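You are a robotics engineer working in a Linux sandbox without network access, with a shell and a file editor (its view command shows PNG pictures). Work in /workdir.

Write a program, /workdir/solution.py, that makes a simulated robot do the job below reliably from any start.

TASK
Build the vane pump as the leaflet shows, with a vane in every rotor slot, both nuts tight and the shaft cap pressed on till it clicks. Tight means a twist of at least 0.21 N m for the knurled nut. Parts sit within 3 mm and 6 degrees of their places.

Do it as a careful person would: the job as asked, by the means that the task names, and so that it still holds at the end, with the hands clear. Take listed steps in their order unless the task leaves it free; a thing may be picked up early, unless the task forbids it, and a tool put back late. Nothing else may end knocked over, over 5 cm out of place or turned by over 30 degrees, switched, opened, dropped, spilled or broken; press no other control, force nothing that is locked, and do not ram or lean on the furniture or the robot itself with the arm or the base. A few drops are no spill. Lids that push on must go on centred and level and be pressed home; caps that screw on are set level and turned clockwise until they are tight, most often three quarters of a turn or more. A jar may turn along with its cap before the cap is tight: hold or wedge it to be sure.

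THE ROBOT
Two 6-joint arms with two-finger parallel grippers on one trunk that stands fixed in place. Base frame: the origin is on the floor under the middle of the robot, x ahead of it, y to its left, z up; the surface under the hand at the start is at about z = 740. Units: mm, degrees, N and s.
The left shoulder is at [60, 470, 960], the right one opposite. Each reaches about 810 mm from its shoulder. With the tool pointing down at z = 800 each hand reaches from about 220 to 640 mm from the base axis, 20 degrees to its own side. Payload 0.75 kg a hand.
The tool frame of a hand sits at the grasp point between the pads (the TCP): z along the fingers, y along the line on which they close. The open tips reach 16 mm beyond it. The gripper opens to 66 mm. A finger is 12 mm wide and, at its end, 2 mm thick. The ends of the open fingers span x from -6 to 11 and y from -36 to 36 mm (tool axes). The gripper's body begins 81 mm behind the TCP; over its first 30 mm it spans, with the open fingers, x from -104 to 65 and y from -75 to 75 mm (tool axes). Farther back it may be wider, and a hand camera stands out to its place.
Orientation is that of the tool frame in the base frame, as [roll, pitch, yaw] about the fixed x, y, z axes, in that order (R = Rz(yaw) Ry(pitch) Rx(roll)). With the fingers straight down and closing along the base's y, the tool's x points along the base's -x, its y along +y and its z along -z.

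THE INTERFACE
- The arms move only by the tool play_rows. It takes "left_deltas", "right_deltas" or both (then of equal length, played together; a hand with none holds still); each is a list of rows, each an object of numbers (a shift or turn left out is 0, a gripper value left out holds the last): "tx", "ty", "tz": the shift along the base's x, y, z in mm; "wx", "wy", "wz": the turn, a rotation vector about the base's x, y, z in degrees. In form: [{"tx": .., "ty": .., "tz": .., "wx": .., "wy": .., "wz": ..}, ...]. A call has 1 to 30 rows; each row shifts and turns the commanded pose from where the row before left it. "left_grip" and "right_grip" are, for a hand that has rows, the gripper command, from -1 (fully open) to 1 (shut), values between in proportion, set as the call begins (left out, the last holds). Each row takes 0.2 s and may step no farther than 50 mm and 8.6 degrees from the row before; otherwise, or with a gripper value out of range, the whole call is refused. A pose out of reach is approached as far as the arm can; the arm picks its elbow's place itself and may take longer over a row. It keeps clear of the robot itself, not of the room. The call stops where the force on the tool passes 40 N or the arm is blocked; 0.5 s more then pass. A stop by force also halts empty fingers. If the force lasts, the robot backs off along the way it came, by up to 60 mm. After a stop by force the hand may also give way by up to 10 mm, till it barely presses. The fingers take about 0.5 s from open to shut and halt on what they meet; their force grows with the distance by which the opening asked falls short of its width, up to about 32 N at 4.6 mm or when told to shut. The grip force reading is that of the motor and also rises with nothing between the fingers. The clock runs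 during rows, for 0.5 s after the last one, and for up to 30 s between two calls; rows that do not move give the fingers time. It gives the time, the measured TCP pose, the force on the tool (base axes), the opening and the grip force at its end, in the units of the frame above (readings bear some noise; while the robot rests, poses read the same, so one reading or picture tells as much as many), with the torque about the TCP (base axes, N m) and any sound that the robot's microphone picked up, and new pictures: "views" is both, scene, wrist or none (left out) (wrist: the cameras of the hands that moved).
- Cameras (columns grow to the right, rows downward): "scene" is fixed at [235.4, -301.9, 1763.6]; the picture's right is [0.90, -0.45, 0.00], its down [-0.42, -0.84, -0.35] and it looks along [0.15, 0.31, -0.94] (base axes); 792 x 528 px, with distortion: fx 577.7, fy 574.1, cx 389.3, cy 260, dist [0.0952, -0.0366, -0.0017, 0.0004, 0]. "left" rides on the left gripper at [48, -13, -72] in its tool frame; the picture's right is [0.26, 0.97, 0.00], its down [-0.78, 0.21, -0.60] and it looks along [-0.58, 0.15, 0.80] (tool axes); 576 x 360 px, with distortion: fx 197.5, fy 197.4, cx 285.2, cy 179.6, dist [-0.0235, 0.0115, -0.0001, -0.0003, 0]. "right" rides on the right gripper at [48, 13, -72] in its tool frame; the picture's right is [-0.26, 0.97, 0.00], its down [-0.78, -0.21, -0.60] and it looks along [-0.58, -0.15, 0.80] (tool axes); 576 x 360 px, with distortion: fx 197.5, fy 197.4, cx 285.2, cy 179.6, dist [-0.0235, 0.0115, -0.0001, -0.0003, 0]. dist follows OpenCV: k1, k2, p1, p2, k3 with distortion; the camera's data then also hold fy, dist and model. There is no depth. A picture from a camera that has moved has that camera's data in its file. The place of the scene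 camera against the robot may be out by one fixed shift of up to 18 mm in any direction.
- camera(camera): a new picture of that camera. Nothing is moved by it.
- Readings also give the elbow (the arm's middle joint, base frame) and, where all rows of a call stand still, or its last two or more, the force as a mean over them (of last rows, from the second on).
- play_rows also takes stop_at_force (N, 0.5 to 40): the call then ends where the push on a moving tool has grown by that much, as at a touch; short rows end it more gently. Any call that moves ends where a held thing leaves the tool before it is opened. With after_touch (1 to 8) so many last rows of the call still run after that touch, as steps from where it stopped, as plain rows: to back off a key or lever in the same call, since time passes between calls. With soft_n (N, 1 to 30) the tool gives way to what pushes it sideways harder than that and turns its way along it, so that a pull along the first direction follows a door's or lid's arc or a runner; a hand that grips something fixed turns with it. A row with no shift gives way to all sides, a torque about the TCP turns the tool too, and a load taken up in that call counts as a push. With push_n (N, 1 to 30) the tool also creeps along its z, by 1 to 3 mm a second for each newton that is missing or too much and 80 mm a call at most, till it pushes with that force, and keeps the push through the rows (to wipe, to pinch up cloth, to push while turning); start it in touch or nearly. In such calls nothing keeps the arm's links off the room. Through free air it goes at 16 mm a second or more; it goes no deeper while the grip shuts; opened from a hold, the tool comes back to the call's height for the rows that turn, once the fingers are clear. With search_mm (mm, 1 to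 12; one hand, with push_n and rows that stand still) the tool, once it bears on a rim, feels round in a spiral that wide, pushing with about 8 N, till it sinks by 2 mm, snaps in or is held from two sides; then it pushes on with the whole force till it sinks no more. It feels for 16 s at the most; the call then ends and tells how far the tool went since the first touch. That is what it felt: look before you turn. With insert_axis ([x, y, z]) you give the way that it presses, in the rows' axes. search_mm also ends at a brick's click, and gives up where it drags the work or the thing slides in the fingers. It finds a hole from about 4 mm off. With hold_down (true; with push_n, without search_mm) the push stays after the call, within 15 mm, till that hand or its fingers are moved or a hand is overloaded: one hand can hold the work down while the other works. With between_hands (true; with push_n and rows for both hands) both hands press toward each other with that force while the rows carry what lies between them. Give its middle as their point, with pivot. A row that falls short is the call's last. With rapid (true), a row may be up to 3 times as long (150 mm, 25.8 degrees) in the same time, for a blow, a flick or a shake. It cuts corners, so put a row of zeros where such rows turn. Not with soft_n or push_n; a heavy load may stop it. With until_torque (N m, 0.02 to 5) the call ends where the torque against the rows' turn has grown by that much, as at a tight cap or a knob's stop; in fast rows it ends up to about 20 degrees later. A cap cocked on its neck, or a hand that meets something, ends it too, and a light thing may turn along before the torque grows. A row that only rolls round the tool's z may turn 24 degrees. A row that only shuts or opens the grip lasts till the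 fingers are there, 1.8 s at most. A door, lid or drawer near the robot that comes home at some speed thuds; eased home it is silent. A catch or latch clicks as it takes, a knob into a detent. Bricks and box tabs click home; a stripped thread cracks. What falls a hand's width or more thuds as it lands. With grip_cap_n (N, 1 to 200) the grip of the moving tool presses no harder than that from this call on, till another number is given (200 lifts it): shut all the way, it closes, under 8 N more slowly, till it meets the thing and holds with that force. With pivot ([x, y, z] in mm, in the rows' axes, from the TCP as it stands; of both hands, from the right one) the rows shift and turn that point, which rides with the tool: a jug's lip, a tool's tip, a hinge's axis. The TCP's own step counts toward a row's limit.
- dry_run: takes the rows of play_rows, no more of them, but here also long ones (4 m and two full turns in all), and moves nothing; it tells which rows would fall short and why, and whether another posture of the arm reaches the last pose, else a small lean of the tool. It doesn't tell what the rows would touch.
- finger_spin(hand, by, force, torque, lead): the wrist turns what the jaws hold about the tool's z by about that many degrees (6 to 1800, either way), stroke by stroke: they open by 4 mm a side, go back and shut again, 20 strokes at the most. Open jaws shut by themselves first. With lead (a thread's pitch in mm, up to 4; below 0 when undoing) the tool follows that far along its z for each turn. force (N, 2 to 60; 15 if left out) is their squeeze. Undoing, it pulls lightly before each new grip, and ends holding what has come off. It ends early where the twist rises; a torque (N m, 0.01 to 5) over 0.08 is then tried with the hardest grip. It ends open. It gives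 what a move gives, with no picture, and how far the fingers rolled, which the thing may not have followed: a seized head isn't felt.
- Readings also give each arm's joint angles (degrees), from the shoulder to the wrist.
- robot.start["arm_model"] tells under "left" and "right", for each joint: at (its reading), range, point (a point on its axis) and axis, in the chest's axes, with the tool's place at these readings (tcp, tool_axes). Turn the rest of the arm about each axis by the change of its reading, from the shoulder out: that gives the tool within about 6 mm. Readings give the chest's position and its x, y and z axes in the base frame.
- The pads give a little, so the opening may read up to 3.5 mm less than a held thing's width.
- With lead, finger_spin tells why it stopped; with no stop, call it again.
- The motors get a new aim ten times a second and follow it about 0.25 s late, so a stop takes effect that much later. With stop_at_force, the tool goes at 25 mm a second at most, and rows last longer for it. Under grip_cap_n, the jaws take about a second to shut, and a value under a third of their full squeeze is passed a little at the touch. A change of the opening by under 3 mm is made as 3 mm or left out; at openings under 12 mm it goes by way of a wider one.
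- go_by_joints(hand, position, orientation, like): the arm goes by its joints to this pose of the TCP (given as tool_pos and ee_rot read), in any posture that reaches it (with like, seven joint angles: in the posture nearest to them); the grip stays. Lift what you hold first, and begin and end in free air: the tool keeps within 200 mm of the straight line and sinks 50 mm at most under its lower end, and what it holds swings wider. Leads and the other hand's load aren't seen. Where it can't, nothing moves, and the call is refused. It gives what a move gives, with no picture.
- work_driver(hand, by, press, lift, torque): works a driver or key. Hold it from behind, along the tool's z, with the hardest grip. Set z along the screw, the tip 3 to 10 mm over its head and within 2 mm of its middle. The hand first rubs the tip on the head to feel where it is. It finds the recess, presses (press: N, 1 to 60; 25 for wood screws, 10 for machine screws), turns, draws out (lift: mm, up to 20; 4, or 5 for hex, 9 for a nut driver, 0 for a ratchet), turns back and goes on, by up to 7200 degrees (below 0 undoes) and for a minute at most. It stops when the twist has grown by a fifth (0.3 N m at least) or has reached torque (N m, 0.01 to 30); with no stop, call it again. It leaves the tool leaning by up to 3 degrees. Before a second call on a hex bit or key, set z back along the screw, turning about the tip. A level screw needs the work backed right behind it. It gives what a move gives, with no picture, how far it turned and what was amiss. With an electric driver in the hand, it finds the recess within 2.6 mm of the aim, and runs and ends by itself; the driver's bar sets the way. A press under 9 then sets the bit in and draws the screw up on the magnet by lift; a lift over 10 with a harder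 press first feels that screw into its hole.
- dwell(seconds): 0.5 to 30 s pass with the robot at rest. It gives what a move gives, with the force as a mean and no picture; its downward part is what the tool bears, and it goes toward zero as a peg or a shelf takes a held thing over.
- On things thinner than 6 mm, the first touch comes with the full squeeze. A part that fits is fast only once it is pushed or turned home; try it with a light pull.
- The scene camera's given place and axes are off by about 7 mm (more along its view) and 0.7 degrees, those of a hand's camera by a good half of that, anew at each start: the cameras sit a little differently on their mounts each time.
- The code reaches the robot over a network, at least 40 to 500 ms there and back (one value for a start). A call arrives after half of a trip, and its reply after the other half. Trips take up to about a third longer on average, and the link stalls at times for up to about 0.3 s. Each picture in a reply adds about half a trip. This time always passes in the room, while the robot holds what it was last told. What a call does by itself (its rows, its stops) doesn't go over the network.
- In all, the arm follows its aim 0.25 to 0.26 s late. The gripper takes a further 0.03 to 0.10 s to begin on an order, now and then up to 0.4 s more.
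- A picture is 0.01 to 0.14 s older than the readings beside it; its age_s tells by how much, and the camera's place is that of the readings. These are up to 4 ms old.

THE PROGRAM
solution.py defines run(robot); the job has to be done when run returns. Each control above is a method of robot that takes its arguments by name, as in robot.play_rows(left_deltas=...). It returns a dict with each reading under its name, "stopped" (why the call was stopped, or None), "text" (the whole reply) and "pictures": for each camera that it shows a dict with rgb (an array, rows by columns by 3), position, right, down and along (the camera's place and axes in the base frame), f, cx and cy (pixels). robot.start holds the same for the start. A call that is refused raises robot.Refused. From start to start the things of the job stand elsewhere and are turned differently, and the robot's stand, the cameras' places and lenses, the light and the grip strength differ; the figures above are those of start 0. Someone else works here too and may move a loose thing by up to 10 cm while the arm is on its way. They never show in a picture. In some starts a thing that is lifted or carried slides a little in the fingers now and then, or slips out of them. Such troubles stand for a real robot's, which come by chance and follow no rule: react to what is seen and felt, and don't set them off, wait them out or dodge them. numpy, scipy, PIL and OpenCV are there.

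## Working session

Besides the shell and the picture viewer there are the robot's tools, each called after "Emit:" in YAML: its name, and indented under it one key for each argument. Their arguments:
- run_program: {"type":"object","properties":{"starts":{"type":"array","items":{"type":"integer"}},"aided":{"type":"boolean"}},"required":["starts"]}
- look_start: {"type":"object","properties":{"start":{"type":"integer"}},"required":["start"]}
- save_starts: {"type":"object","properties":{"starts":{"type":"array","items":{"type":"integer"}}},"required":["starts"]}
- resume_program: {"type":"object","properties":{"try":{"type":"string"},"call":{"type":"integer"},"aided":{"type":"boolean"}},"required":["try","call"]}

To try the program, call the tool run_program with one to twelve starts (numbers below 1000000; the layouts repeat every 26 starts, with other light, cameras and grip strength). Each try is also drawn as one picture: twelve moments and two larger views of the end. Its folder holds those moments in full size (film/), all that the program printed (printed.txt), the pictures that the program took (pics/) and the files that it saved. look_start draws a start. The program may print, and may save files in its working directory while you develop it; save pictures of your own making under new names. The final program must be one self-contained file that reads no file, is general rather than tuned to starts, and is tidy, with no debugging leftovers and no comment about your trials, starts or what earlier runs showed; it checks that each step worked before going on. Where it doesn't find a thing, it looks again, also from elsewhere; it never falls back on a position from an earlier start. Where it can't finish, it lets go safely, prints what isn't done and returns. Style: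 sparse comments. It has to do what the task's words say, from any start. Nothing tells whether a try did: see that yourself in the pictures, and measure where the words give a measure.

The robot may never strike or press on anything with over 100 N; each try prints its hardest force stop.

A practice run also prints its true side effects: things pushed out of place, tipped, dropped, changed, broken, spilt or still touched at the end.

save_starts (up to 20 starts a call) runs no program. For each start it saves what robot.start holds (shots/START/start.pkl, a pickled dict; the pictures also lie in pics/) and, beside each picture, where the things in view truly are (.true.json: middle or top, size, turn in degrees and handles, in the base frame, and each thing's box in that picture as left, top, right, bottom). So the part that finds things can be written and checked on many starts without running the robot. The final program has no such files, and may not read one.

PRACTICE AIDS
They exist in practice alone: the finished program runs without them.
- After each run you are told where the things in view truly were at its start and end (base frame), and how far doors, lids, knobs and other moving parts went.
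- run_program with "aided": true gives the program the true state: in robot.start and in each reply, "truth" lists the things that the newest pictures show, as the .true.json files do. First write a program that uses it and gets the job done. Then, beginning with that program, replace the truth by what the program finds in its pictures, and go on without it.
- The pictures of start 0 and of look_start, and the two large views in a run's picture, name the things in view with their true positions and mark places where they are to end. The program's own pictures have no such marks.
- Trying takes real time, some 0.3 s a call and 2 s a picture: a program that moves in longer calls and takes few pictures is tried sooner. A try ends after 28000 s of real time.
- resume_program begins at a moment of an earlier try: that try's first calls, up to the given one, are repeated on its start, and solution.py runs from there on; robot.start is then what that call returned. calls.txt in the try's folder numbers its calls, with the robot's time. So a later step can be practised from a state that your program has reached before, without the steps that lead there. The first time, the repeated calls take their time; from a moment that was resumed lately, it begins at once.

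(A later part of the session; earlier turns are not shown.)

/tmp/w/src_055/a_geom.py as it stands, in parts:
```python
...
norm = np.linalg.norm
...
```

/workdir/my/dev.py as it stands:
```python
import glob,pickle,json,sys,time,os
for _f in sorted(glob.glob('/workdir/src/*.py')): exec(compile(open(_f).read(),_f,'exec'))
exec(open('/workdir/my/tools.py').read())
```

Emit:
run_program:
  starts: [1038,1039,1040,1041,1042,1043,1044,1045,1046,1047,1048,1049]

```text
start 1038: the program ran to its end; ended at 2442 s after 1051 calls; force stops 0; side effects: none; picture: runs/055_start1038/film.png
truly, at the start (base frame, mm): bronze wear plate middle [432.0, 226.0, 762.0], turned -116.0 degrees; cam ring middle [413.0, 359.0, 761.0], turned -25.0 degrees; steel port plate middle [525.0, 180.0, 762.0], turned -116.0 degrees; pump cover middle [600.0, 330.0, 765.0], turned 65.0 degrees; dowel pin middle [570.0, -213.0, 778.0], turned -99.0 degrees; dowel pin middle [564.0, -253.0, 778.0], turned -99.0 degrees; pump shaft middle [556.0, -302.0, 791.0], turned -99.0 degrees; slotted rotor middle [539.0, -370.0, 777.0], turned -99.0 degrees; pump vane middle [489.0, -200.0, 770.0], turned -9.0 degrees; pump vane middle [483.0, -236.0, 770.0], turned -9.0 degrees; pump vane middle [478.0, -271.0, 770.0], turned -9.0 degrees; pump vane middle [472.0, -307.0, 770.0], turned -9.0 degrees; pump vane middle [466.0, -342.0, 770.0], turned -9.0 degrees; pump vane middle [460.0, -378.0, 770.0], turned -9.0 degrees; knurled nut middle [397.0, -67.0, 751.0], turned 179.0 degrees; knurled nut middle [652.0, -348.0, 751.0], turned 150.0 degrees
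truly, at the end (base frame, mm): bronze wear plate middle [480.0, 0.0, 806.0], turned -90.0 degrees; cam ring middle [480.0, 0.0, 821.0], turned 90.0 degrees; steel port plate middle [480.0, 0.0, 836.0], turned -90.0 degrees; pump cover middle [480.0, 0.0, 849.0], turned -91.0 degrees; knurled nut middle [467.0, 35.0, 865.0], turned -178.0 degrees; knurled nut middle [493.0, -35.0, 865.0], turned -167.0 degrees; shaft cap middle [480.0, 0.0, 872.0], turned 109.0 degrees; pump parts holder middle [516.0, -296.0, 753.0], turned -99.0 degrees; ribbed board middle [507.0, 262.0, 749.0], turned -116.0 degrees
fitting the bronze plate: the bronze plate has slipped from the fingers
fitting vane 6: the left hand cannot reach where it has to go
pressing the cap on: the cap is not where it was
The pump is built.

start 1039: the program ran to its end; ended at 946 s after 415 calls; force stops 0; side effects: none; picture: runs/055_start1039/film.png
truly, at the start (base frame, mm): bronze wear plate middle [492.0, 170.0, 762.0], turned -71.0 degrees; cam ring middle [402.0, 179.0, 756.0], turned -65.0 degrees; steel port plate middle [590.0, 204.0, 762.0], turned -71.0 degrees; pump cover middle [567.0, 424.0, 755.0], turned -141.0 degrees; dowel pin middle [573.0, -254.0, 778.0], turned -85.0 degrees; dowel pin middle [577.0, -294.0, 778.0], turned -85.0 degrees; pump shaft middle [581.0, -344.0, 791.0], turned -85.0 degrees; slotted rotor middle [580.0, -414.0, 777.0], turned -85.0 degrees; pump vane middle [492.0, -261.0, 770.0], turned 5.0 degrees; pump vane middle [495.0, -296.0, 770.0], turned 5.0 degrees; pump vane middle [497.0, -332.0, 770.0], turned 5.0 degrees; pump vane middle [500.0, -368.0, 770.0], turned 5.0 degrees; pump vane middle [503.0, -404.0, 770.0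], turned 5.0 degrees; pump vane middle [506.0, -440.0, 770.0], turned 5.0 degrees; knurled nut middle [274.0, -266.0, 751.0], turned 18.0 degrees; knurled nut middle [301.0, -390.0, 751.0], turned -153.0 degrees
truly, at the end (base frame, mm): steel port plate middle [590.0, 204.0, 762.0], turned -71.0 degrees; pump cover middle [567.0, 425.0, 755.0], turned -141.0 degrees; pump vane middle [495.0, -296.0, 770.0], turned 5.0 degrees; pump vane middle [497.0, -332.0, 770.0], turned 5.0 degrees; pump vane middle [500.0, -368.0, 770.0], turned 5.0 degrees; pump vane middle [503.0, -404.0, 770.0], turned 5.0 degrees; pump vane middle [506.0, -440.0, 770.0], turned 5.0 degrees; knurled nut middle [274.0, -266.0, 751.0], turned 18.0 degrees; knurled nut middle [301.0, -390.0, 751.0], turned -153.0 degrees; shaft cap middle [697.0, -323.0, 748.0], turned -130.0 degrees; pump parts holder middle [541.0, -347.0, 753.0], turned -85.0 degrees; ribbed board middle [519.0, 248.0, 749.0], turned -71.0 degrees
fitting vane 1: the vane is not on its seat
fitting vane 1: the vane is not where it was
fitting vane 1: no hand can take the vane to its place
fitting vane 1: the vane is not where it was
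fitting vane 1: no hand can take the vane to its place
fitting vane 1: the vane is not where it was
fitting vane 1: given up
Not done: fitting vane 1, fitting vane 2, fitting vane 3, fitting vane 4, fitting vane 5, fitting vane 6, squaring the rotor, fitting the steel plate, fitting the cover, tightening nut 1, tightening nut 2, pressing the cap on

start 1040: the program ran to its end; ended at 2426 s after 1028 calls; force stops 1, the hardest at 43 N; side effects: none; picture: runs/055_start1040/film.png
truly, at the start (base frame, mm): bronze wear plate middle [473.0, 201.0, 762.0], turned -84.0 degrees; cam ring middle [378.0, 190.0, 756.0], turned 20.0 degrees; steel port plate middle [576.0, 212.0, 762.0], turned -84.0 degrees; pump cover middle [380.0, 310.0, 755.0], turned 52.0 degrees; dowel pin middle [640.0, -207.0, 778.0], turned -101.0 degrees; dowel pin middle [632.0, -246.0, 778.0], turned -101.0 degrees; pump shaft middle [623.0, -295.0, 791.0], turned -101.0 degrees; slotted rotor middle [604.0, -363.0, 777.0], turned -101.0 degrees; pump vane middle [559.0, -191.0, 770.0], turned -11.0 degrees; pump vane middle [553.0, -227.0, 770.0], turned -11.0 degrees; pump vane middle [546.0, -262.0, 770.0], turned -11.0 degrees; pump vane middle [539.0, -297.0, 770.0], turned -11.0 degrees; pump vane middle [532.0, -333.0, 770.0], turned -11.0 degrees; pump vane middle [526.0, -368.0, 770.0], turned -11.0 degrees; knurled nut middle [455.0, -332.0, 751.0], turned -14.0 degrees; knurled nut middle [432.0, -152.0, 751.0], turned -11.0 degrees
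truly, at the end (base frame, mm): bronze wear plate middle [480.0, 0.0, 806.0], turned -90.0 degrees; cam ring middle [480.0, 0.0, 821.0], turned 90.0 degrees; steel port plate middle [480.0, 0.0, 836.0], turned -90.0 degrees; pump cover middle [480.0, 0.0, 849.0], turned 90.0 degrees; pump shaft middle [480.0, 0.0, 827.0], turned -88.0 degrees; knurled nut middle [493.0, -35.0, 865.0], turned -49.0 degrees; knurled nut middle [467.0, 35.0, 865.0], turned 18.0 degrees; shaft cap middle [480.0, 0.0, 872.0], turned -13.0 degrees; ribbed board middle [518.0, 271.0, 749.0], turned -84.0 degrees; pump parts holder middle [584.0, -288.0, 753.0], turned -101.0 degrees
fitting the bronze plate: the bronze plate has slipped from the fingers
fitting the bronze plate: the fingers missed the bronze plate
tightening nut 2: the right hand cannot reach where it has to go
The pump is built.

start 1041: the program ran to its end; ended at 2060 s after 992 calls; force stops 0; side effects: none; picture: runs/055_start1041/film.png
truly, at the start (base frame, mm): bronze wear plate middle [489.0, 333.0, 762.0], turned -80.0 degrees; cam ring middle [608.0, 522.0, 763.0], turned -50.0 degrees; steel port plate middle [591.0, 351.0, 762.0], turned -80.0 degrees; pump cover middle [349.0, 256.0, 749.0], turned 99.0 degrees; dowel pin middle [511.0, -97.0, 778.0], turned -83.0 degrees; dowel pin middle [516.0, -137.0, 778.0], turned -83.0 degrees; pump shaft middle [522.0, -186.0, 791.0], turned -83.0 degrees; slotted rotor middle [524.0, -256.0, 777.0], turned -83.0 degrees; pump vane middle [429.0, -107.0, 770.0], turned 7.0 degrees; pump vane middle [434.0, -142.0, 770.0], turned 7.0 degrees; pump vane middle [438.0, -178.0, 770.0], turned 7.0 degrees; pump vane middle [442.0, -214.0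, 770.0], turned 7.0 degrees; pump vane middle [447.0, -250.0, 770.0], turned 7.0 degrees; pump vane middle [451.0, -285.0, 770.0], turned 7.0 degrees; knurled nut middle [377.0, 21.0, 751.0], turned -76.0 degrees; knurled nut middle [603.0, 161.0, 751.0], turned 35.0 degrees
truly, at the end (base frame, mm): bronze wear plate middle [480.0, 100.0, 806.0], turned -90.0 degrees; cam ring middle [480.0, 100.0, 821.0], turned -90.0 degrees; steel port plate middle [480.0, 100.0, 836.0], turned -90.0 degrees; pump cover middle [480.0, 100.0, 849.0], turned 90.0 degrees; pump shaft middle [480.0, 100.0, 827.0], turned -90.0 degrees; knurled nut middle [493.0, 65.0, 865.0], turned -40.0 degrees; knurled nut middle [467.0, 135.0, 865.0], turned 72.0 degrees; shaft cap middle [480.0, 100.0, 872.0], turned -109.0 degrees; ribbed board middle [529.0, 406.0, 749.0], turned -80.0 degrees; pump parts holder middle [480.0, -190.0, 753.0], turned -82.0 degrees
The pump is built.

start 1042: the program ran to its end; ended at 2340 s after 1015 calls; force stops 0; side effects: none; picture: runs/055_start1042/film.png
truly, at the start (base frame, mm): bronze wear plate middle [429.0, 317.0, 762.0], turned -81.0 degrees; cam ring middle [564.0, 521.0, 759.0], turned 153.0 degrees; steel port plate middle [532.0, 334.0, 762.0], turned -81.0 degrees; pump cover middle [331.0, 256.0, 749.0], turned -138.0 degrees; dowel pin middle [645.0, -143.0, 778.0], turned -124.0 degrees; dowel pin middle [623.0, -176.0, 778.0], turned -124.0 degrees; pump shaft middle [595.0, -218.0, 791.0], turned -124.0 degrees; slotted rotor middle [551.0, -273.0, 777.0], turned -124.0 degrees; pump vane middle [577.0, -97.0, 770.0], turned -34.0 degrees; pump vane middle [557.0, -127.0, 770.0], turned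 -34.0 degrees; pump vane middle [537.0, -157.0, 770.0], turned -34.0 degrees; pump vane middle [517.0, -187.0, 770.0], turned -34.0 degrees; pump vane middle [497.0, -217.0, 770.0], turned -34.0 degrees; pump vane middle [477.0, -247.0, 770.0], turned -34.0 degrees; knurled nut middle [309.0, 3.0, 751.0], turned 109.0 degrees; knurled nut middle [273.0, 69.0, 751.0], turned 62.0 degrees
truly, at the end (base frame, mm): bronze wear plate middle [480.0, 100.0, 806.0], turned -90.0 degrees; cam ring middle [480.0, 100.0, 821.0], turned 90.0 degrees; steel port plate middle [480.0, 100.0, 836.0], turned -91.0 degrees; pump cover middle [480.0, 100.0, 849.0], turned 90.0 degrees; dowel pin middle [467.0, 65.0, 818.0], turned -125.0 degrees; knurled nut middle [467.0, 135.0, 865.0], turned -76.0 degrees; knurled nut middle [493.0, 65.0, 865.0], turned 109.0 degrees; shaft cap middle [480.0, 100.0, 872.0], turned -45.0 degrees; ribbed board middle [470.0, 390.0, 749.0], turned -81.0 degrees; pump parts holder middle [562.0, -196.0, 753.0], turned -124.0 degrees
tightening nut 2: the nut is not where it was
The pump is built.

start 1043: the program ran to its end; ended at 2310 s after 1070 calls; force stops 0; side effects: none; picture: runs/055_start1043/film.png
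truly, at the start (base frame, mm): bronze wear plate middle [495.0, 237.0, 762.0], turned -94.0 degrees; cam ring middle [436.0, 387.0, 761.0], turned -76.0 degrees; steel port plate middle [599.0, 230.0, 762.0], turned -94.0 degrees; pump cover middle [563.0, 72.0, 757.0], turned 54.0 degrees; dowel pin middle [547.0, -201.0, 778.0], turned -128.0 degrees; dowel pin middle [523.0, -232.0, 778.0], turned -128.0 degrees; pump shaft middle [492.0, -272.0, 791.0], turned -128.0 degrees; slotted rotor middle [445.0, -324.0, 777.0], turned -128.0 degrees; pump vane middle [482.0, -151.0, 770.0], turned -38.0 degrees; pump vane middle [460.0, -179.0, 770.0], turned -38.0 degrees; pump vane middle [438.0, -208.0, 770.0], turned -38.0 degrees; pump vane middle [416.0, -236.0, 770.0], turned -38.0 degrees; pump vane middle [394.0, -265.0, 770.0], turned -38.0 degrees; pump vane middle [372.0, -293.0, 770.0], turned -38.0 degrees; knurled nut middle [585.0, -78.0, 751.0], turned 11.0 degrees; knurled nut middle [653.0, -276.0, 751.0], turned 43.0 degrees
truly, at the end (base frame, mm): bronze wear plate middle [480.0, 0.0, 806.0], turned -90.0 degrees; cam ring middle [480.0, 0.0, 821.0], turned 90.0 degrees; steel port plate middle [480.0, 0.0, 836.0], turned -90.0 degrees; pump cover middle [480.0, 0.0, 849.0], turned 90.0 degrees; pump shaft middle [480.0, 0.0, 827.0], turned -90.0 degrees; knurled nut middle [467.0, 35.0, 865.0], turned -4.0 degrees; knurled nut middle [493.0, -35.0, 865.0], turned 69.0 degrees; shaft cap middle [480.0, 0.0, 872.0], turned 87.0 degrees; pump parts holder middle [460.0, -248.0, 753.0], turned -128.0 degrees; ribbed board middle [552.0, 298.0, 749.0], turned -94.0 degrees
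The pump is built.

start 1044: the program ran to its end; ended at 2027 s after 1072 calls; force stops 0; side effects: none; picture: runs/055_start1044/film.png
truly, at the start (base frame, mm): bronze wear plate middle [516.0, 200.0, 762.0], turned -97.0 degrees; cam ring middle [407.0, 115.0, 751.0], turned 24.0 degrees; steel port plate middle [620.0, 188.0, 762.0], turned -97.0 degrees; pump cover middle [658.0, 385.0, 758.0], turned -159.0 degrees; dowel pin middle [604.0, -185.0, 778.0], turned -89.0 degrees; dowel pin middle [605.0, -225.0, 778.0], turned -89.0 degrees; pump shaft middle [605.0, -275.0, 791.0], turned -89.0 degrees; slotted rotor middle [600.0, -345.0, 777.0], turned -89.0 degrees; pump vane middle [522.0, -186.0, 770.0], turned 1.0 degrees; pump vane middle [523.0, -222.0, 770.0], turned 1.0 degrees; pump vane middle [523.0, -258.0, 770.0], turned 1.0 degrees; pump vane middle [524.0, -294.0, 770.0], turned 1.0 degrees; pump vane middle [524.0, -330.0, 770.0], turned 1.0 degrees; pump vane middle [525.0, -366.0, 770.0], turned 1.0 degrees; knurled nut middle [385.0, -79.0, 751.0], turned -137.0 degrees; knurled nut middle [509.0, 69.0, 751.0], turned 136.0 degrees
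truly, at the end (base frame, mm): bronze wear plate middle [530.0, -50.0, 806.0], turned -90.0 degrees; cam ring middle [530.0, -50.0, 821.0], turned -90.0 degrees; steel port plate middle [530.0, -50.0, 836.0], turned -90.0 degrees; pump cover middle [530.0, -50.0, 849.0], turned 90.0 degrees; pump shaft middle [530.0, -50.0, 827.0], turned -89.0 degrees; knurled nut middle [543.0, -85.0, 865.0], turned 167.0 degrees; knurled nut middle [517.0, -15.0, 865.0], turned 102.0 degrees; shaft cap middle [530.0, -50.0, 872.0], turned -136.0 degrees; pump parts holder middle [565.0, -276.0, 753.0], turned -89.0 degrees; ribbed board middle [575.0, 259.0, 749.0], turned -97.0 degrees
The pump is built.

start 1045: the program ran to its end; ended at 2442 s after 1078 calls; force stops 0; side effects: none; picture: runs/055_start1045/film.png
truly, at the start (base frame, mm): bronze wear plate middle [421.0, 325.0, 762.0], turned -95.0 degrees; cam ring middle [397.0, 488.0, 763.0], turned 173.0 degrees; steel port plate middle [524.0, 316.0, 762.0], turned -95.0 degrees; pump cover middle [574.0, 121.0, 756.0], turned -69.0 degrees; dowel pin middle [506.0, -119.0, 778.0], turned -97.0 degrees; dowel pin middle [502.0, -159.0, 778.0], turned -97.0 degrees; pump shaft middle [496.0, -208.0, 791.0], turned -97.0 degrees; slotted rotor middle [481.0, -277.0, 777.0], turned -97.0 degrees; pump vane middle [425.0, -109.0, 770.0], turned -7.0 degrees; pump vane middle [421.0, -145.0, 770.0], turned -7.0 degrees; pump vane middle [416.0, -181.0, 770.0], turned -7.0 degrees; pump vane middle [412.0, -217.0, 770.0], turned -7.0 degrees; pump vane middle [408.0, -252.0, 770.0], turned -7.0 degrees; pump vane middle [404.0, -288.0, 770.0], turned -7.0 degrees; knurled nut middle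 [487.0, 204.0, 752.0], turned -169.0 degrees; knurled nut middle [348.0, 55.0, 751.0], turned -9.0 degrees
truly, at the end (base frame, mm): bronze wear plate middle [480.0, 100.0, 806.0], turned -90.0 degrees; cam ring middle [480.0, 100.0, 821.0], turned -90.0 degrees; steel port plate middle [480.0, 100.0, 836.0], turned -90.0 degrees; pump cover middle [480.0, 100.0, 849.0], turned -90.0 degrees; knurled nut middle [467.0, 135.0, 865.0], turned -72.0 degrees; knurled nut middle [493.0, 65.0, 865.0], turned 32.0 degrees; shaft cap middle [480.0, 100.0, 872.0], turned -99.0 degrees; ribbed board middle [478.0, 385.0, 749.0], turned -95.0 degrees; pump parts holder middle [455.0, -203.0, 753.0], turned -96.0 degrees
fitting the cam ring: the cam ring is not where it was
tightening nut 2: the nut has slipped from the fingers
The pump is built.

start 1046: the program ran to its end; ended at 1967 s after 985 calls; force stops 0; side effects: none; picture: runs/055_start1046/film.png
truly, at the start (base frame, mm): bronze wear plate middle [434.0, 257.0, 762.0], turned -89.0 degrees; cam ring middle [335.0, 277.0, 751.0], turned -174.0 degrees; steel port plate middle [538.0, 259.0, 762.0], turned -89.0 degrees; pump cover middle [467.0, 384.0, 767.0], turned 93.0 degrees; dowel pin middle [577.0, -90.0, 778.0], turned -69.0 degrees; dowel pin middle [591.0, -127.0, 778.0], turned -69.0 degrees; pump shaft middle [608.0, -174.0, 791.0], turned -69.0 degrees; slotted rotor middle [627.0, -242.0, 777.0], turned -69.0 degrees; pump vane middle [500.0, -119.0, 770.0], turned 21.0 degrees; pump vane middle [513.0, -152.0, 770.0], turned 21.0 degrees; pump vane middle [525.0, -186.0, 770.0], turned 21.0 degrees; pump vane middle [538.0, -220.0, 770.0], turned 21.0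 degrees; pump vane middle [551.0, -254.0, 770.0], turned 21.0 degrees; pump vane middle [563.0, -287.0, 770.0], turned 21.0 degrees; knurled nut middle [275.0, 64.0, 751.0], turned -112.0 degrees; knurled nut middle [622.0, 144.0, 751.0], turned 136.0 degrees
truly, at the end (base frame, mm): bronze wear plate middle [480.0, 100.0, 806.0], turned -90.0 degrees; cam ring middle [480.0, 100.0, 821.0], turned 90.0 degrees; steel port plate middle [480.0, 100.0, 836.0], turned -90.0 degrees; pump cover middle [480.0, 100.0, 849.0], turned 90.0 degrees; pump shaft middle [480.0, 100.0, 827.0], turned -88.0 degrees; knurled nut middle [493.0, 65.0, 865.0], turned -79.0 degrees; knurled nut middle [467.0, 135.0, 865.0], turned 169.0 degrees; shaft cap middle [480.0, 100.0, 872.0], turned 6.0 degrees; ribbed board middle [484.0, 322.0, 749.0], turned -89.0 degrees; pump parts holder middle [571.0, -188.0, 753.0], turned -69.0 degrees
fitting the cover: the left hand was stopped on its way
The pump is built.

start 1047: the program ran to its end; ended at 2159 s after 942 calls; force stops 0; side effects: none; picture: runs/055_start1047/film.png
truly, at the start (base frame, mm): bronze wear plate middle [511.0, 165.0, 762.0], turned -66.0 degrees; cam ring middle [397.0, 318.0, 760.0], turned -135.0 degrees; steel port plate middle [606.0, 208.0, 762.0], turned -66.0 degrees; pump cover middle [334.0, 138.0, 749.0], turned 91.0 degrees; dowel pin middle [635.0, -181.0, 778.0], turned -102.0 degrees; dowel pin middle [627.0, -220.0, 778.0], turned -102.0 degrees; pump shaft middle [617.0, -269.0, 791.0], turned -102.0 degrees; slotted rotor middle [597.0, -337.0, 777.0], turned -102.0 degrees; pump vane middle [555.0, -165.0, 770.0], turned -12.0 degrees; pump vane middle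 [548.0, -200.0, 770.0], turned -12.0 degrees; pump vane middle [540.0, -235.0, 770.0], turned -12.0 degrees; pump vane middle [533.0, -271.0, 770.0], turned -12.0 degrees; pump vane middle [526.0, -306.0, 770.0], turned -12.0 degrees; pump vane middle [519.0, -341.0, 770.0], turned -12.0 degrees; knurled nut middle [306.0, -218.0, 751.0], turned 46.0 degrees; knurled nut middle [298.0, -382.0, 751.0], turned 74.0 degrees
truly, at the end (base frame, mm): bronze wear plate middle [480.0, -50.0, 806.0], turned -90.0 degrees; cam ring middle [480.0, -50.0, 821.0], turned -90.0 degrees; steel port plate middle [480.0, -50.0, 836.0], turned -90.0 degrees; pump cover middle [480.0, -50.0, 849.0], turned 90.0 degrees; pump shaft middle [480.0, -50.0, 827.0], turned -90.0 degrees; knurled nut middle [467.0, -15.0, 865.0], turned 101.0 degrees; knurled nut middle [493.0, -85.0, 865.0], turned -142.0 degrees; shaft cap middle [480.0, -50.0, 872.0], turned 127.0 degrees; ribbed board middle [532.0, 246.0, 749.0], turned -66.0 degrees; pump parts holder middle [578.0, -261.0, 753.0], turned -102.0 degrees
The pump is built.

start 1048: the program ran to its end; ended at 1936 s after 909 calls; force stops 0; side effects: none; picture: runs/055_start1048/film.png
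truly, at the start (base frame, mm): bronze wear plate middle [417.0, 315.0, 762.0], turned -81.0 degrees; cam ring middle [335.0, 176.0, 751.0], turned 122.0 degrees; steel port plate middle [520.0, 330.0, 762.0], turned -81.0 degrees; pump cover middle [670.0, 381.0, 749.0], turned 45.0 degrees; dowel pin middle [512.0, -33.0, 778.0], turned -94.0 degrees; dowel pin middle [509.0, -73.0, 778.0], turned -94.0 degrees; pump shaft middle [505.0, -123.0, 791.0], turned -94.0 degrees; slotted rotor middle [494.0, -192.0, 777.0], turned -94.0 degrees; pump vane middle [430.0, -27.0, 770.0], turned -4.0 degrees; pump vane middle [427.0, -63.0, 770.0], turned -4.0 degrees; pump vane middle [425.0, -99.0, 770.0], turned -4.0 degrees; pump vane middle [422.0, -135.0, 770.0], turned -4.0 degrees; pump vane middle [420.0, -171.0, 770.0], turned -4.0 degrees; pump vane middle [417.0, -206.0, 770.0], turned -4.0 degrees; knurled nut middle [299.0, -265.0, 751.0], turned -102.0 degrees; knurled nut middle [485.0, -283.0, 751.0], turned 47.0 degrees
truly, at the end (base frame, mm): bronze wear plate middle [480.0, 100.0, 806.0], turned -90.0 degrees; cam ring middle [480.0, 100.0, 821.0], turned 90.0 degrees; steel port plate middle [480.0, 100.0, 836.0], turned -90.0 degrees; pump cover middle [480.0, 100.0, 849.0], turned -91.0 degrees; dowel pin middle [493.0, 135.0, 818.0], turned -124.0 degrees; knurled nut middle [493.0, 65.0, 865.0], turned -4.0 degrees; knurled nut middle [467.0, 135.0, 865.0], turned -26.0 degrees; shaft cap middle [480.0, 100.0, 872.0], turned -169.0 degrees; ribbed board middle [459.0, 387.0, 749.0], turned -81.0 degrees; pump parts holder middle [465.0, -120.0, 753.0], turned -94.0 degrees
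The pump is built.

start 1049: the program ran to its end; ended at 2012 s after 967 calls; force stops 0; side effects: none; picture: runs/055_start1049/film.png
truly, at the start (base frame, mm): bronze wear plate middle [382.0, 227.0, 762.0], turned -95.0 degrees; cam ring middle [385.0, 395.0, 767.0], turned -26.0 degrees; steel port plate middle [486.0, 218.0, 762.0], turned -95.0 degrees; pump cover middle [580.0, 389.0, 755.0], turned -107.0 degrees; dowel pin middle [492.0, -157.0, 778.0], turned -75.0 degrees; dowel pin middle [502.0, -196.0, 778.0], turned -75.0 degrees; pump shaft middle [516.0, -244.0, 791.0], turned -75.0 degrees; slotted rotor middle [529.0, -313.0, 777.0], turned -75.0 degrees; pump vane middle [413.0, -179.0, 770.0], turned 15.0 degrees; pump vane middle [422.0, -214.0, 770.0], turned 15.0 degrees; pump vane middle [432.0, -248.0, 770.0], turned 15.0 degrees; pump vane middle [441.0, -283.0, 770.0], turned 15.0 degrees; pump vane middle [451.0, -318.0, 770.0], turned 15.0 degrees; pump vane middle [461.0, -352.0, 770.0], turned 15.0 degrees; knurled nut middle [423.0, 117.0, 751.0], turned 20.0 degrees; knurled nut middle [691.0, -208.0, 751.0], turned -178.0 degrees
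truly, at the end (base frame, mm): bronze wear plate middle [480.0, 0.0, 806.0], turned -90.0 degrees; cam ring middle [480.0, 0.0, 821.0], turned -90.0 degrees; steel port plate middle [480.0, 0.0, 836.0], turned -90.0 degrees; pump cover middle [480.0, 0.0, 849.0], turned 89.0 degrees; knurled nut middle [493.0, -35.0, 865.0], turned 49.0 degrees; knurled nut middle [467.0, 35.0, 865.0], turned -151.0 degrees; shaft cap middle [480.0, 0.0, 872.0], turned 160.0 degrees; ribbed board middle [440.0, 287.0, 749.0], turned -95.0 degrees; pump parts holder middle [477.0, -254.0, 753.0], turned -75.0 degrees
The pump is built.
```

```bash
cd /workdir; export OMP_NUM_THREADS=1; cat my/vanes.py; rm -f my/a.png; N=2 U=.76 python my/vanes.py 055 1038:480,0 1040:480,0 1041:480,100 1042:480,100 1043:480,0 1044:530,-50 1045:480,100 1046:480,100 1047:480,-50 1048:480,100 1049:480,0; ls runs/055_start1039/pics | grep png | tail -75 | tr '\n' ' '
```

```text
# vanes.py RUN start:x,y ... : the last close views of the rotor before it is covered
exec(open('/workdir/my/dev.py').read())
ims=[]
for a in sys.argv[2:]:
    s,xy=a.split(':');P=np.array([*map(float,xy.split(',')),832.]);best=[]
    fs=sorted(glob.glob('runs/%s_start%s/pics/*t.png'%(sys.argv[1],s)),key=lambda f:int(os.path.basename(f).split('_')[0]))
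    for f in fs[len(fs)//3:int(len(fs)*float(os.environ.get("U",.8)))]:
        j=json.load(open(f[:-4]+'.json'));j=j.get('camera',j) if 'position' not in j else j
        d=P-np.array(j['position']);C=np.array([d@j['right'],d@j['down'],d@j['along']])
        if C[2]<50 or norm(d)>190 or -d[2]<0.6*norm(d): continue
        u,v=j['f']*C[:2]/C[2]+(j['cx'],j['cy'])
        if not(40<u<536 and 30<v<330): continue
        im=cv2.imread(f);r=int(200*48/norm(d));c=cv2.getRectSubPix(im,(2*r,2*r),(u,v))
        b,g,rr=cv2.split(np.log(np.float32(cv2.GaussianBlur(c,(0,0),1))+4));m=((rr-g>0.3)&(rr-g<0.9)&(g<4.8)&(g>3.2)&(b-g>-0.8)).astype(np.uint8)
        n=(cv2.connectedComponentsWithStats(m)[2][1:,4]>0.0015*m.size).sum()
        if n>=3 and m.mean()<0.12: best.append((f,c))
    for f,c in best[-int(os.environ.get("N",2)):]:
        c=cv2.resize(np.uint8(255*(c/255.)**.7),(300,300),interpolation=cv2.INTER_CUBIC);cv2.putText(c,s+' '+os.path.basename(f)[:-4],(4,14),0,.5,(0,255,255),1);ims.append(c)
while len(ims)%6: ims.append(ims[0]*0)
cv2.imwrite('my/a.png',np.vstack([np.hstack(ims[i:i+6]) for i in range(0,len(ims),6)]))
332_right.png 335_left.png 335_right.png 337_left.png 337_right.png 339_left.png 339_right.png 341_left.png 341_right.png 343_left.png 343_right.png 345_left.png 345_right.png 347_left.png 347_right.png 349_left.png 349_right.png 352_left.png 352_right.png 356_left.png 356_right.png 359_right.png 361_right.png 365_right.png 367_right.png 369_right.png 371_right.png 373_left.png 373_right.png 375_left.png 375_right.png 377_left.png 377_right.png 381_left.png 381_right.png 383_left.png 383_right.png 385_left.png 385_right.png 387_left.png 387_right.png 391_left.png 391_right.png 394_right.png 397_right.png 402_right.png 404_right.png 406_right.png 408_right.png 410_right.png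 412_right.png 415_left.png 417_left.png 419_left.png 421_left.png 423_left.png 425_left.png 428_left.png 431_left.png 433_left.png 435_left.png 437_left.png 439_left.png 441_left.png 444_left.png 446_left.png 448_left.png 450_left.png 452_left.png 454_left.png 456_left.png 458_left.png 460_left.png 463_left.png 465_left.png 
```

View /workdir/my/a.png

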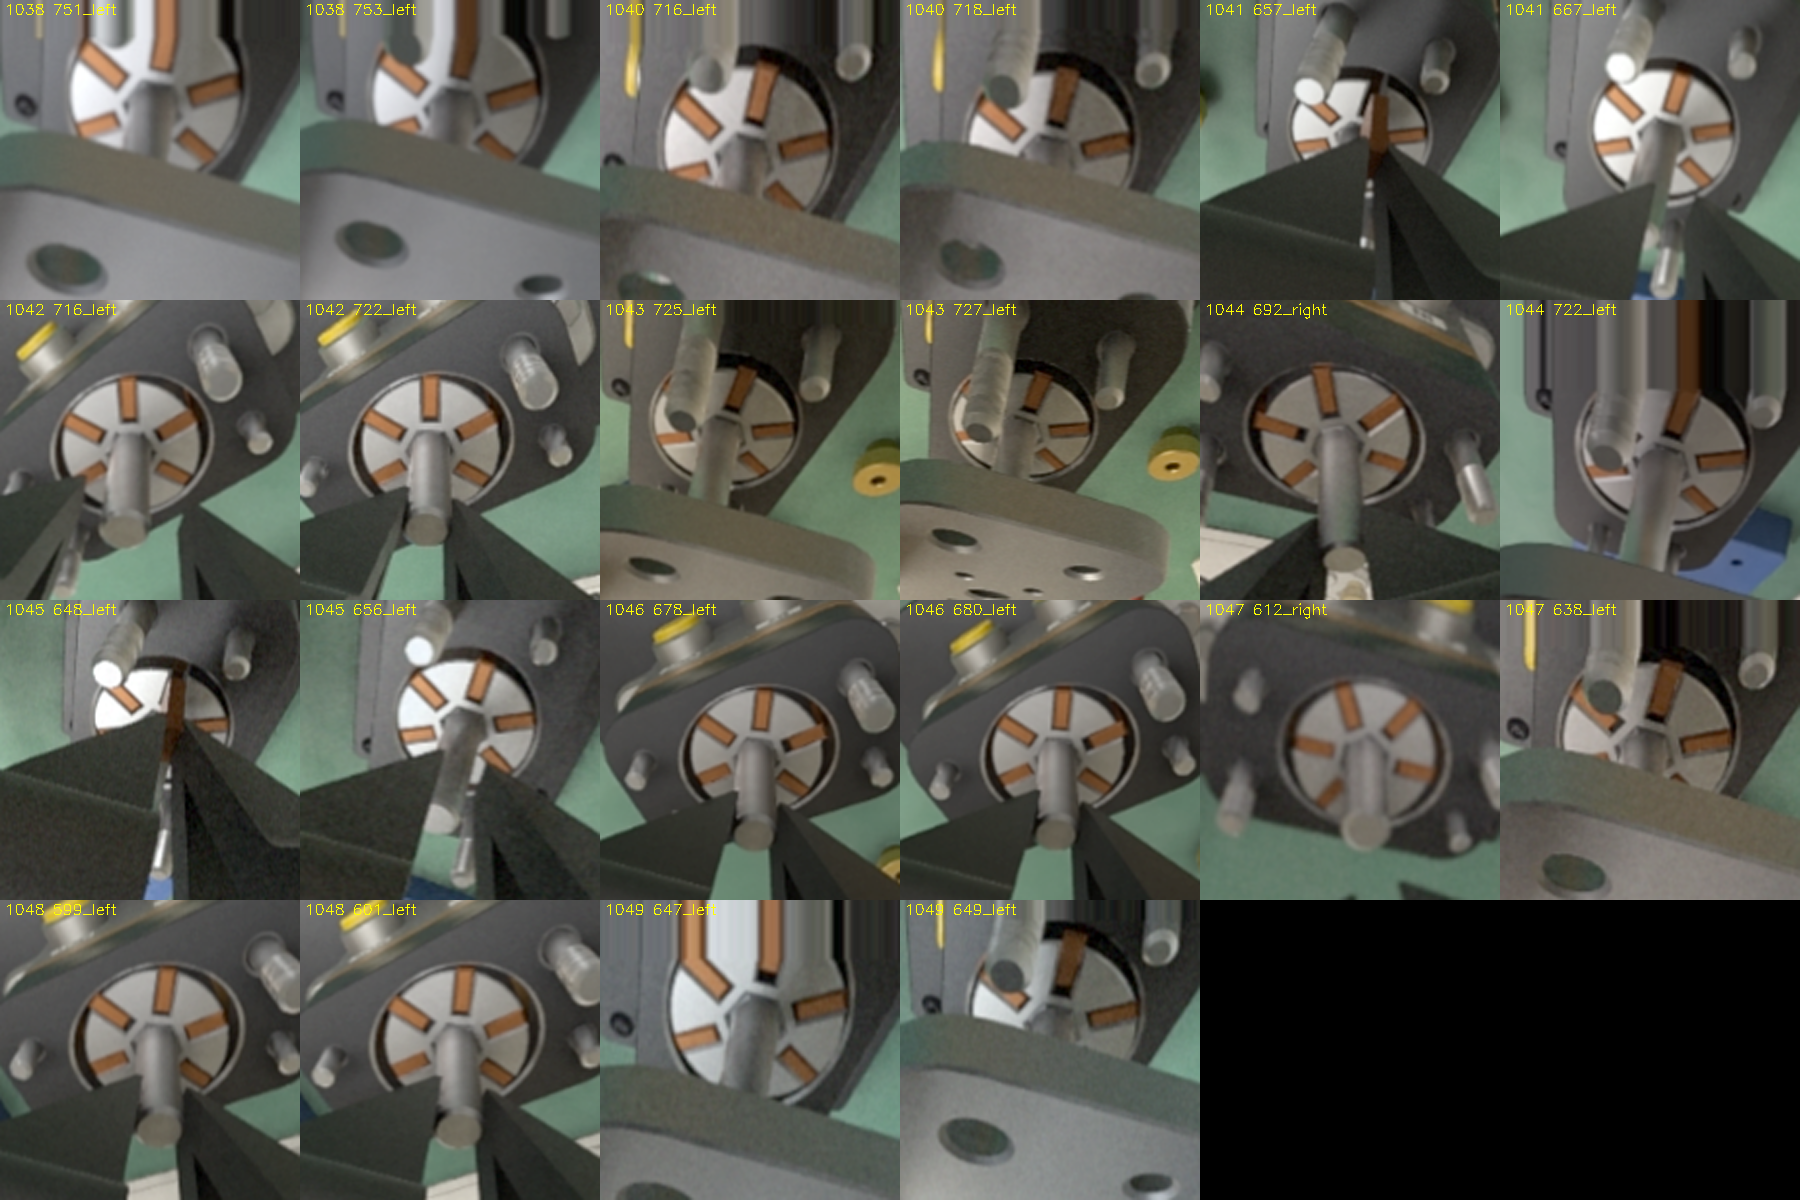

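```bash
cd /workdir; export OMP_NUM_THREADS=1; rm -f my/a.png; cat > /tmp/w/cr.py <<'E'
import cv2,json,sys,numpy as np
run=sys.argv[1];P=np.array([*map(float,sys.argv[2].split(','))]);ims=[]
for f in sys.argv[3:]:
    n='runs/%s/pics/%03d_%s'%(run,int(f[:-1]),{'l':'left','r':'right'}[f[-1]])
    j=json.load(open(n+'.json'));j=j.get('camera',j) if 'position' not in j else j
    d=P-np.array(j['position']);C=np.array([d@j['right'],d@j['down'],d@j['along']])
    u,v=j['f']*C[:2]/C[2]+(j['cx'],j['cy']);r=int(200*55/np.linalg.norm(d))
    c=cv2.getRectSubPix(cv2.imread(n+'.png'),(2*r,2*r),(float(np.clip(u,0,575)),float(np.clip(v,0,359))))
    c=cv2.resize(np.uint8(255*(c/255.)**.7),(300,300),interpolation=cv2.INTER_CUBIC);cv2.putText(c,f,(4,14),0,.5,(0,255,255),1);ims.append(c)
while len(ims)%6: ims.append(ims[0]*0)
cv2.imwrite('my/a.png',np.vstack([np.hstack(ims[i:i+6]) for i in range(0,len(ims),6)]))
E
python /tmp/w/cr.py 055_start1039 480,-50,835 373l 373r 377l 377r 381l 381r 383l 383r 385l 385r 387l 387r 391l 391r 394r 397r 402r 404r 406r 408r 412r 415l 417l 421l; tail -95 runs/055_start1039/calls.txt | cut -c1-140 | head -40
```

```text
321 683.9 s play_rows
322 686.4 s play_rows
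323 687.5 s play_rows
324 693.0 s play_rows
325 694.1 s play_rows
326 698.2 s play_rows
327 699.3 s play_rows
328 701.8 s play_rows
329 702.9 s play_rows
330 705.0 s play_rows
331 706.2 s play_rows
332 708.1 s play_rows
333 709.5 s play_rows
334 710.6 s play_rows
335 712.2 s play_rows
336 713.4 s play_rows
337 716.5 s play_rows
338 717.7 s play_rows
339 720.9 s play_rows
340 722.0 s play_rows
341 723.8 s play_rows
342 725.3 s play_rows
343 727.2 s play_rows
344 728.4 s play_rows
345 734.0 s play_rows
346 737.4 s play_rows
347 738.5 s play_rows
348 744.4 s play_rows
349 745.6 s play_rows
350 747.1 s play_rows
351 748.6 s play_rows
352 750.3 s play_rows
353 751.9 s play_rows
354 752.9 s play_rows
355 758.0 s play_rows
356 759.1 s play_rows
357 761.1 s play_rows
358 762.3 s play_rows
359 768.7 s play_rows
360 769.8 s play_rows
```

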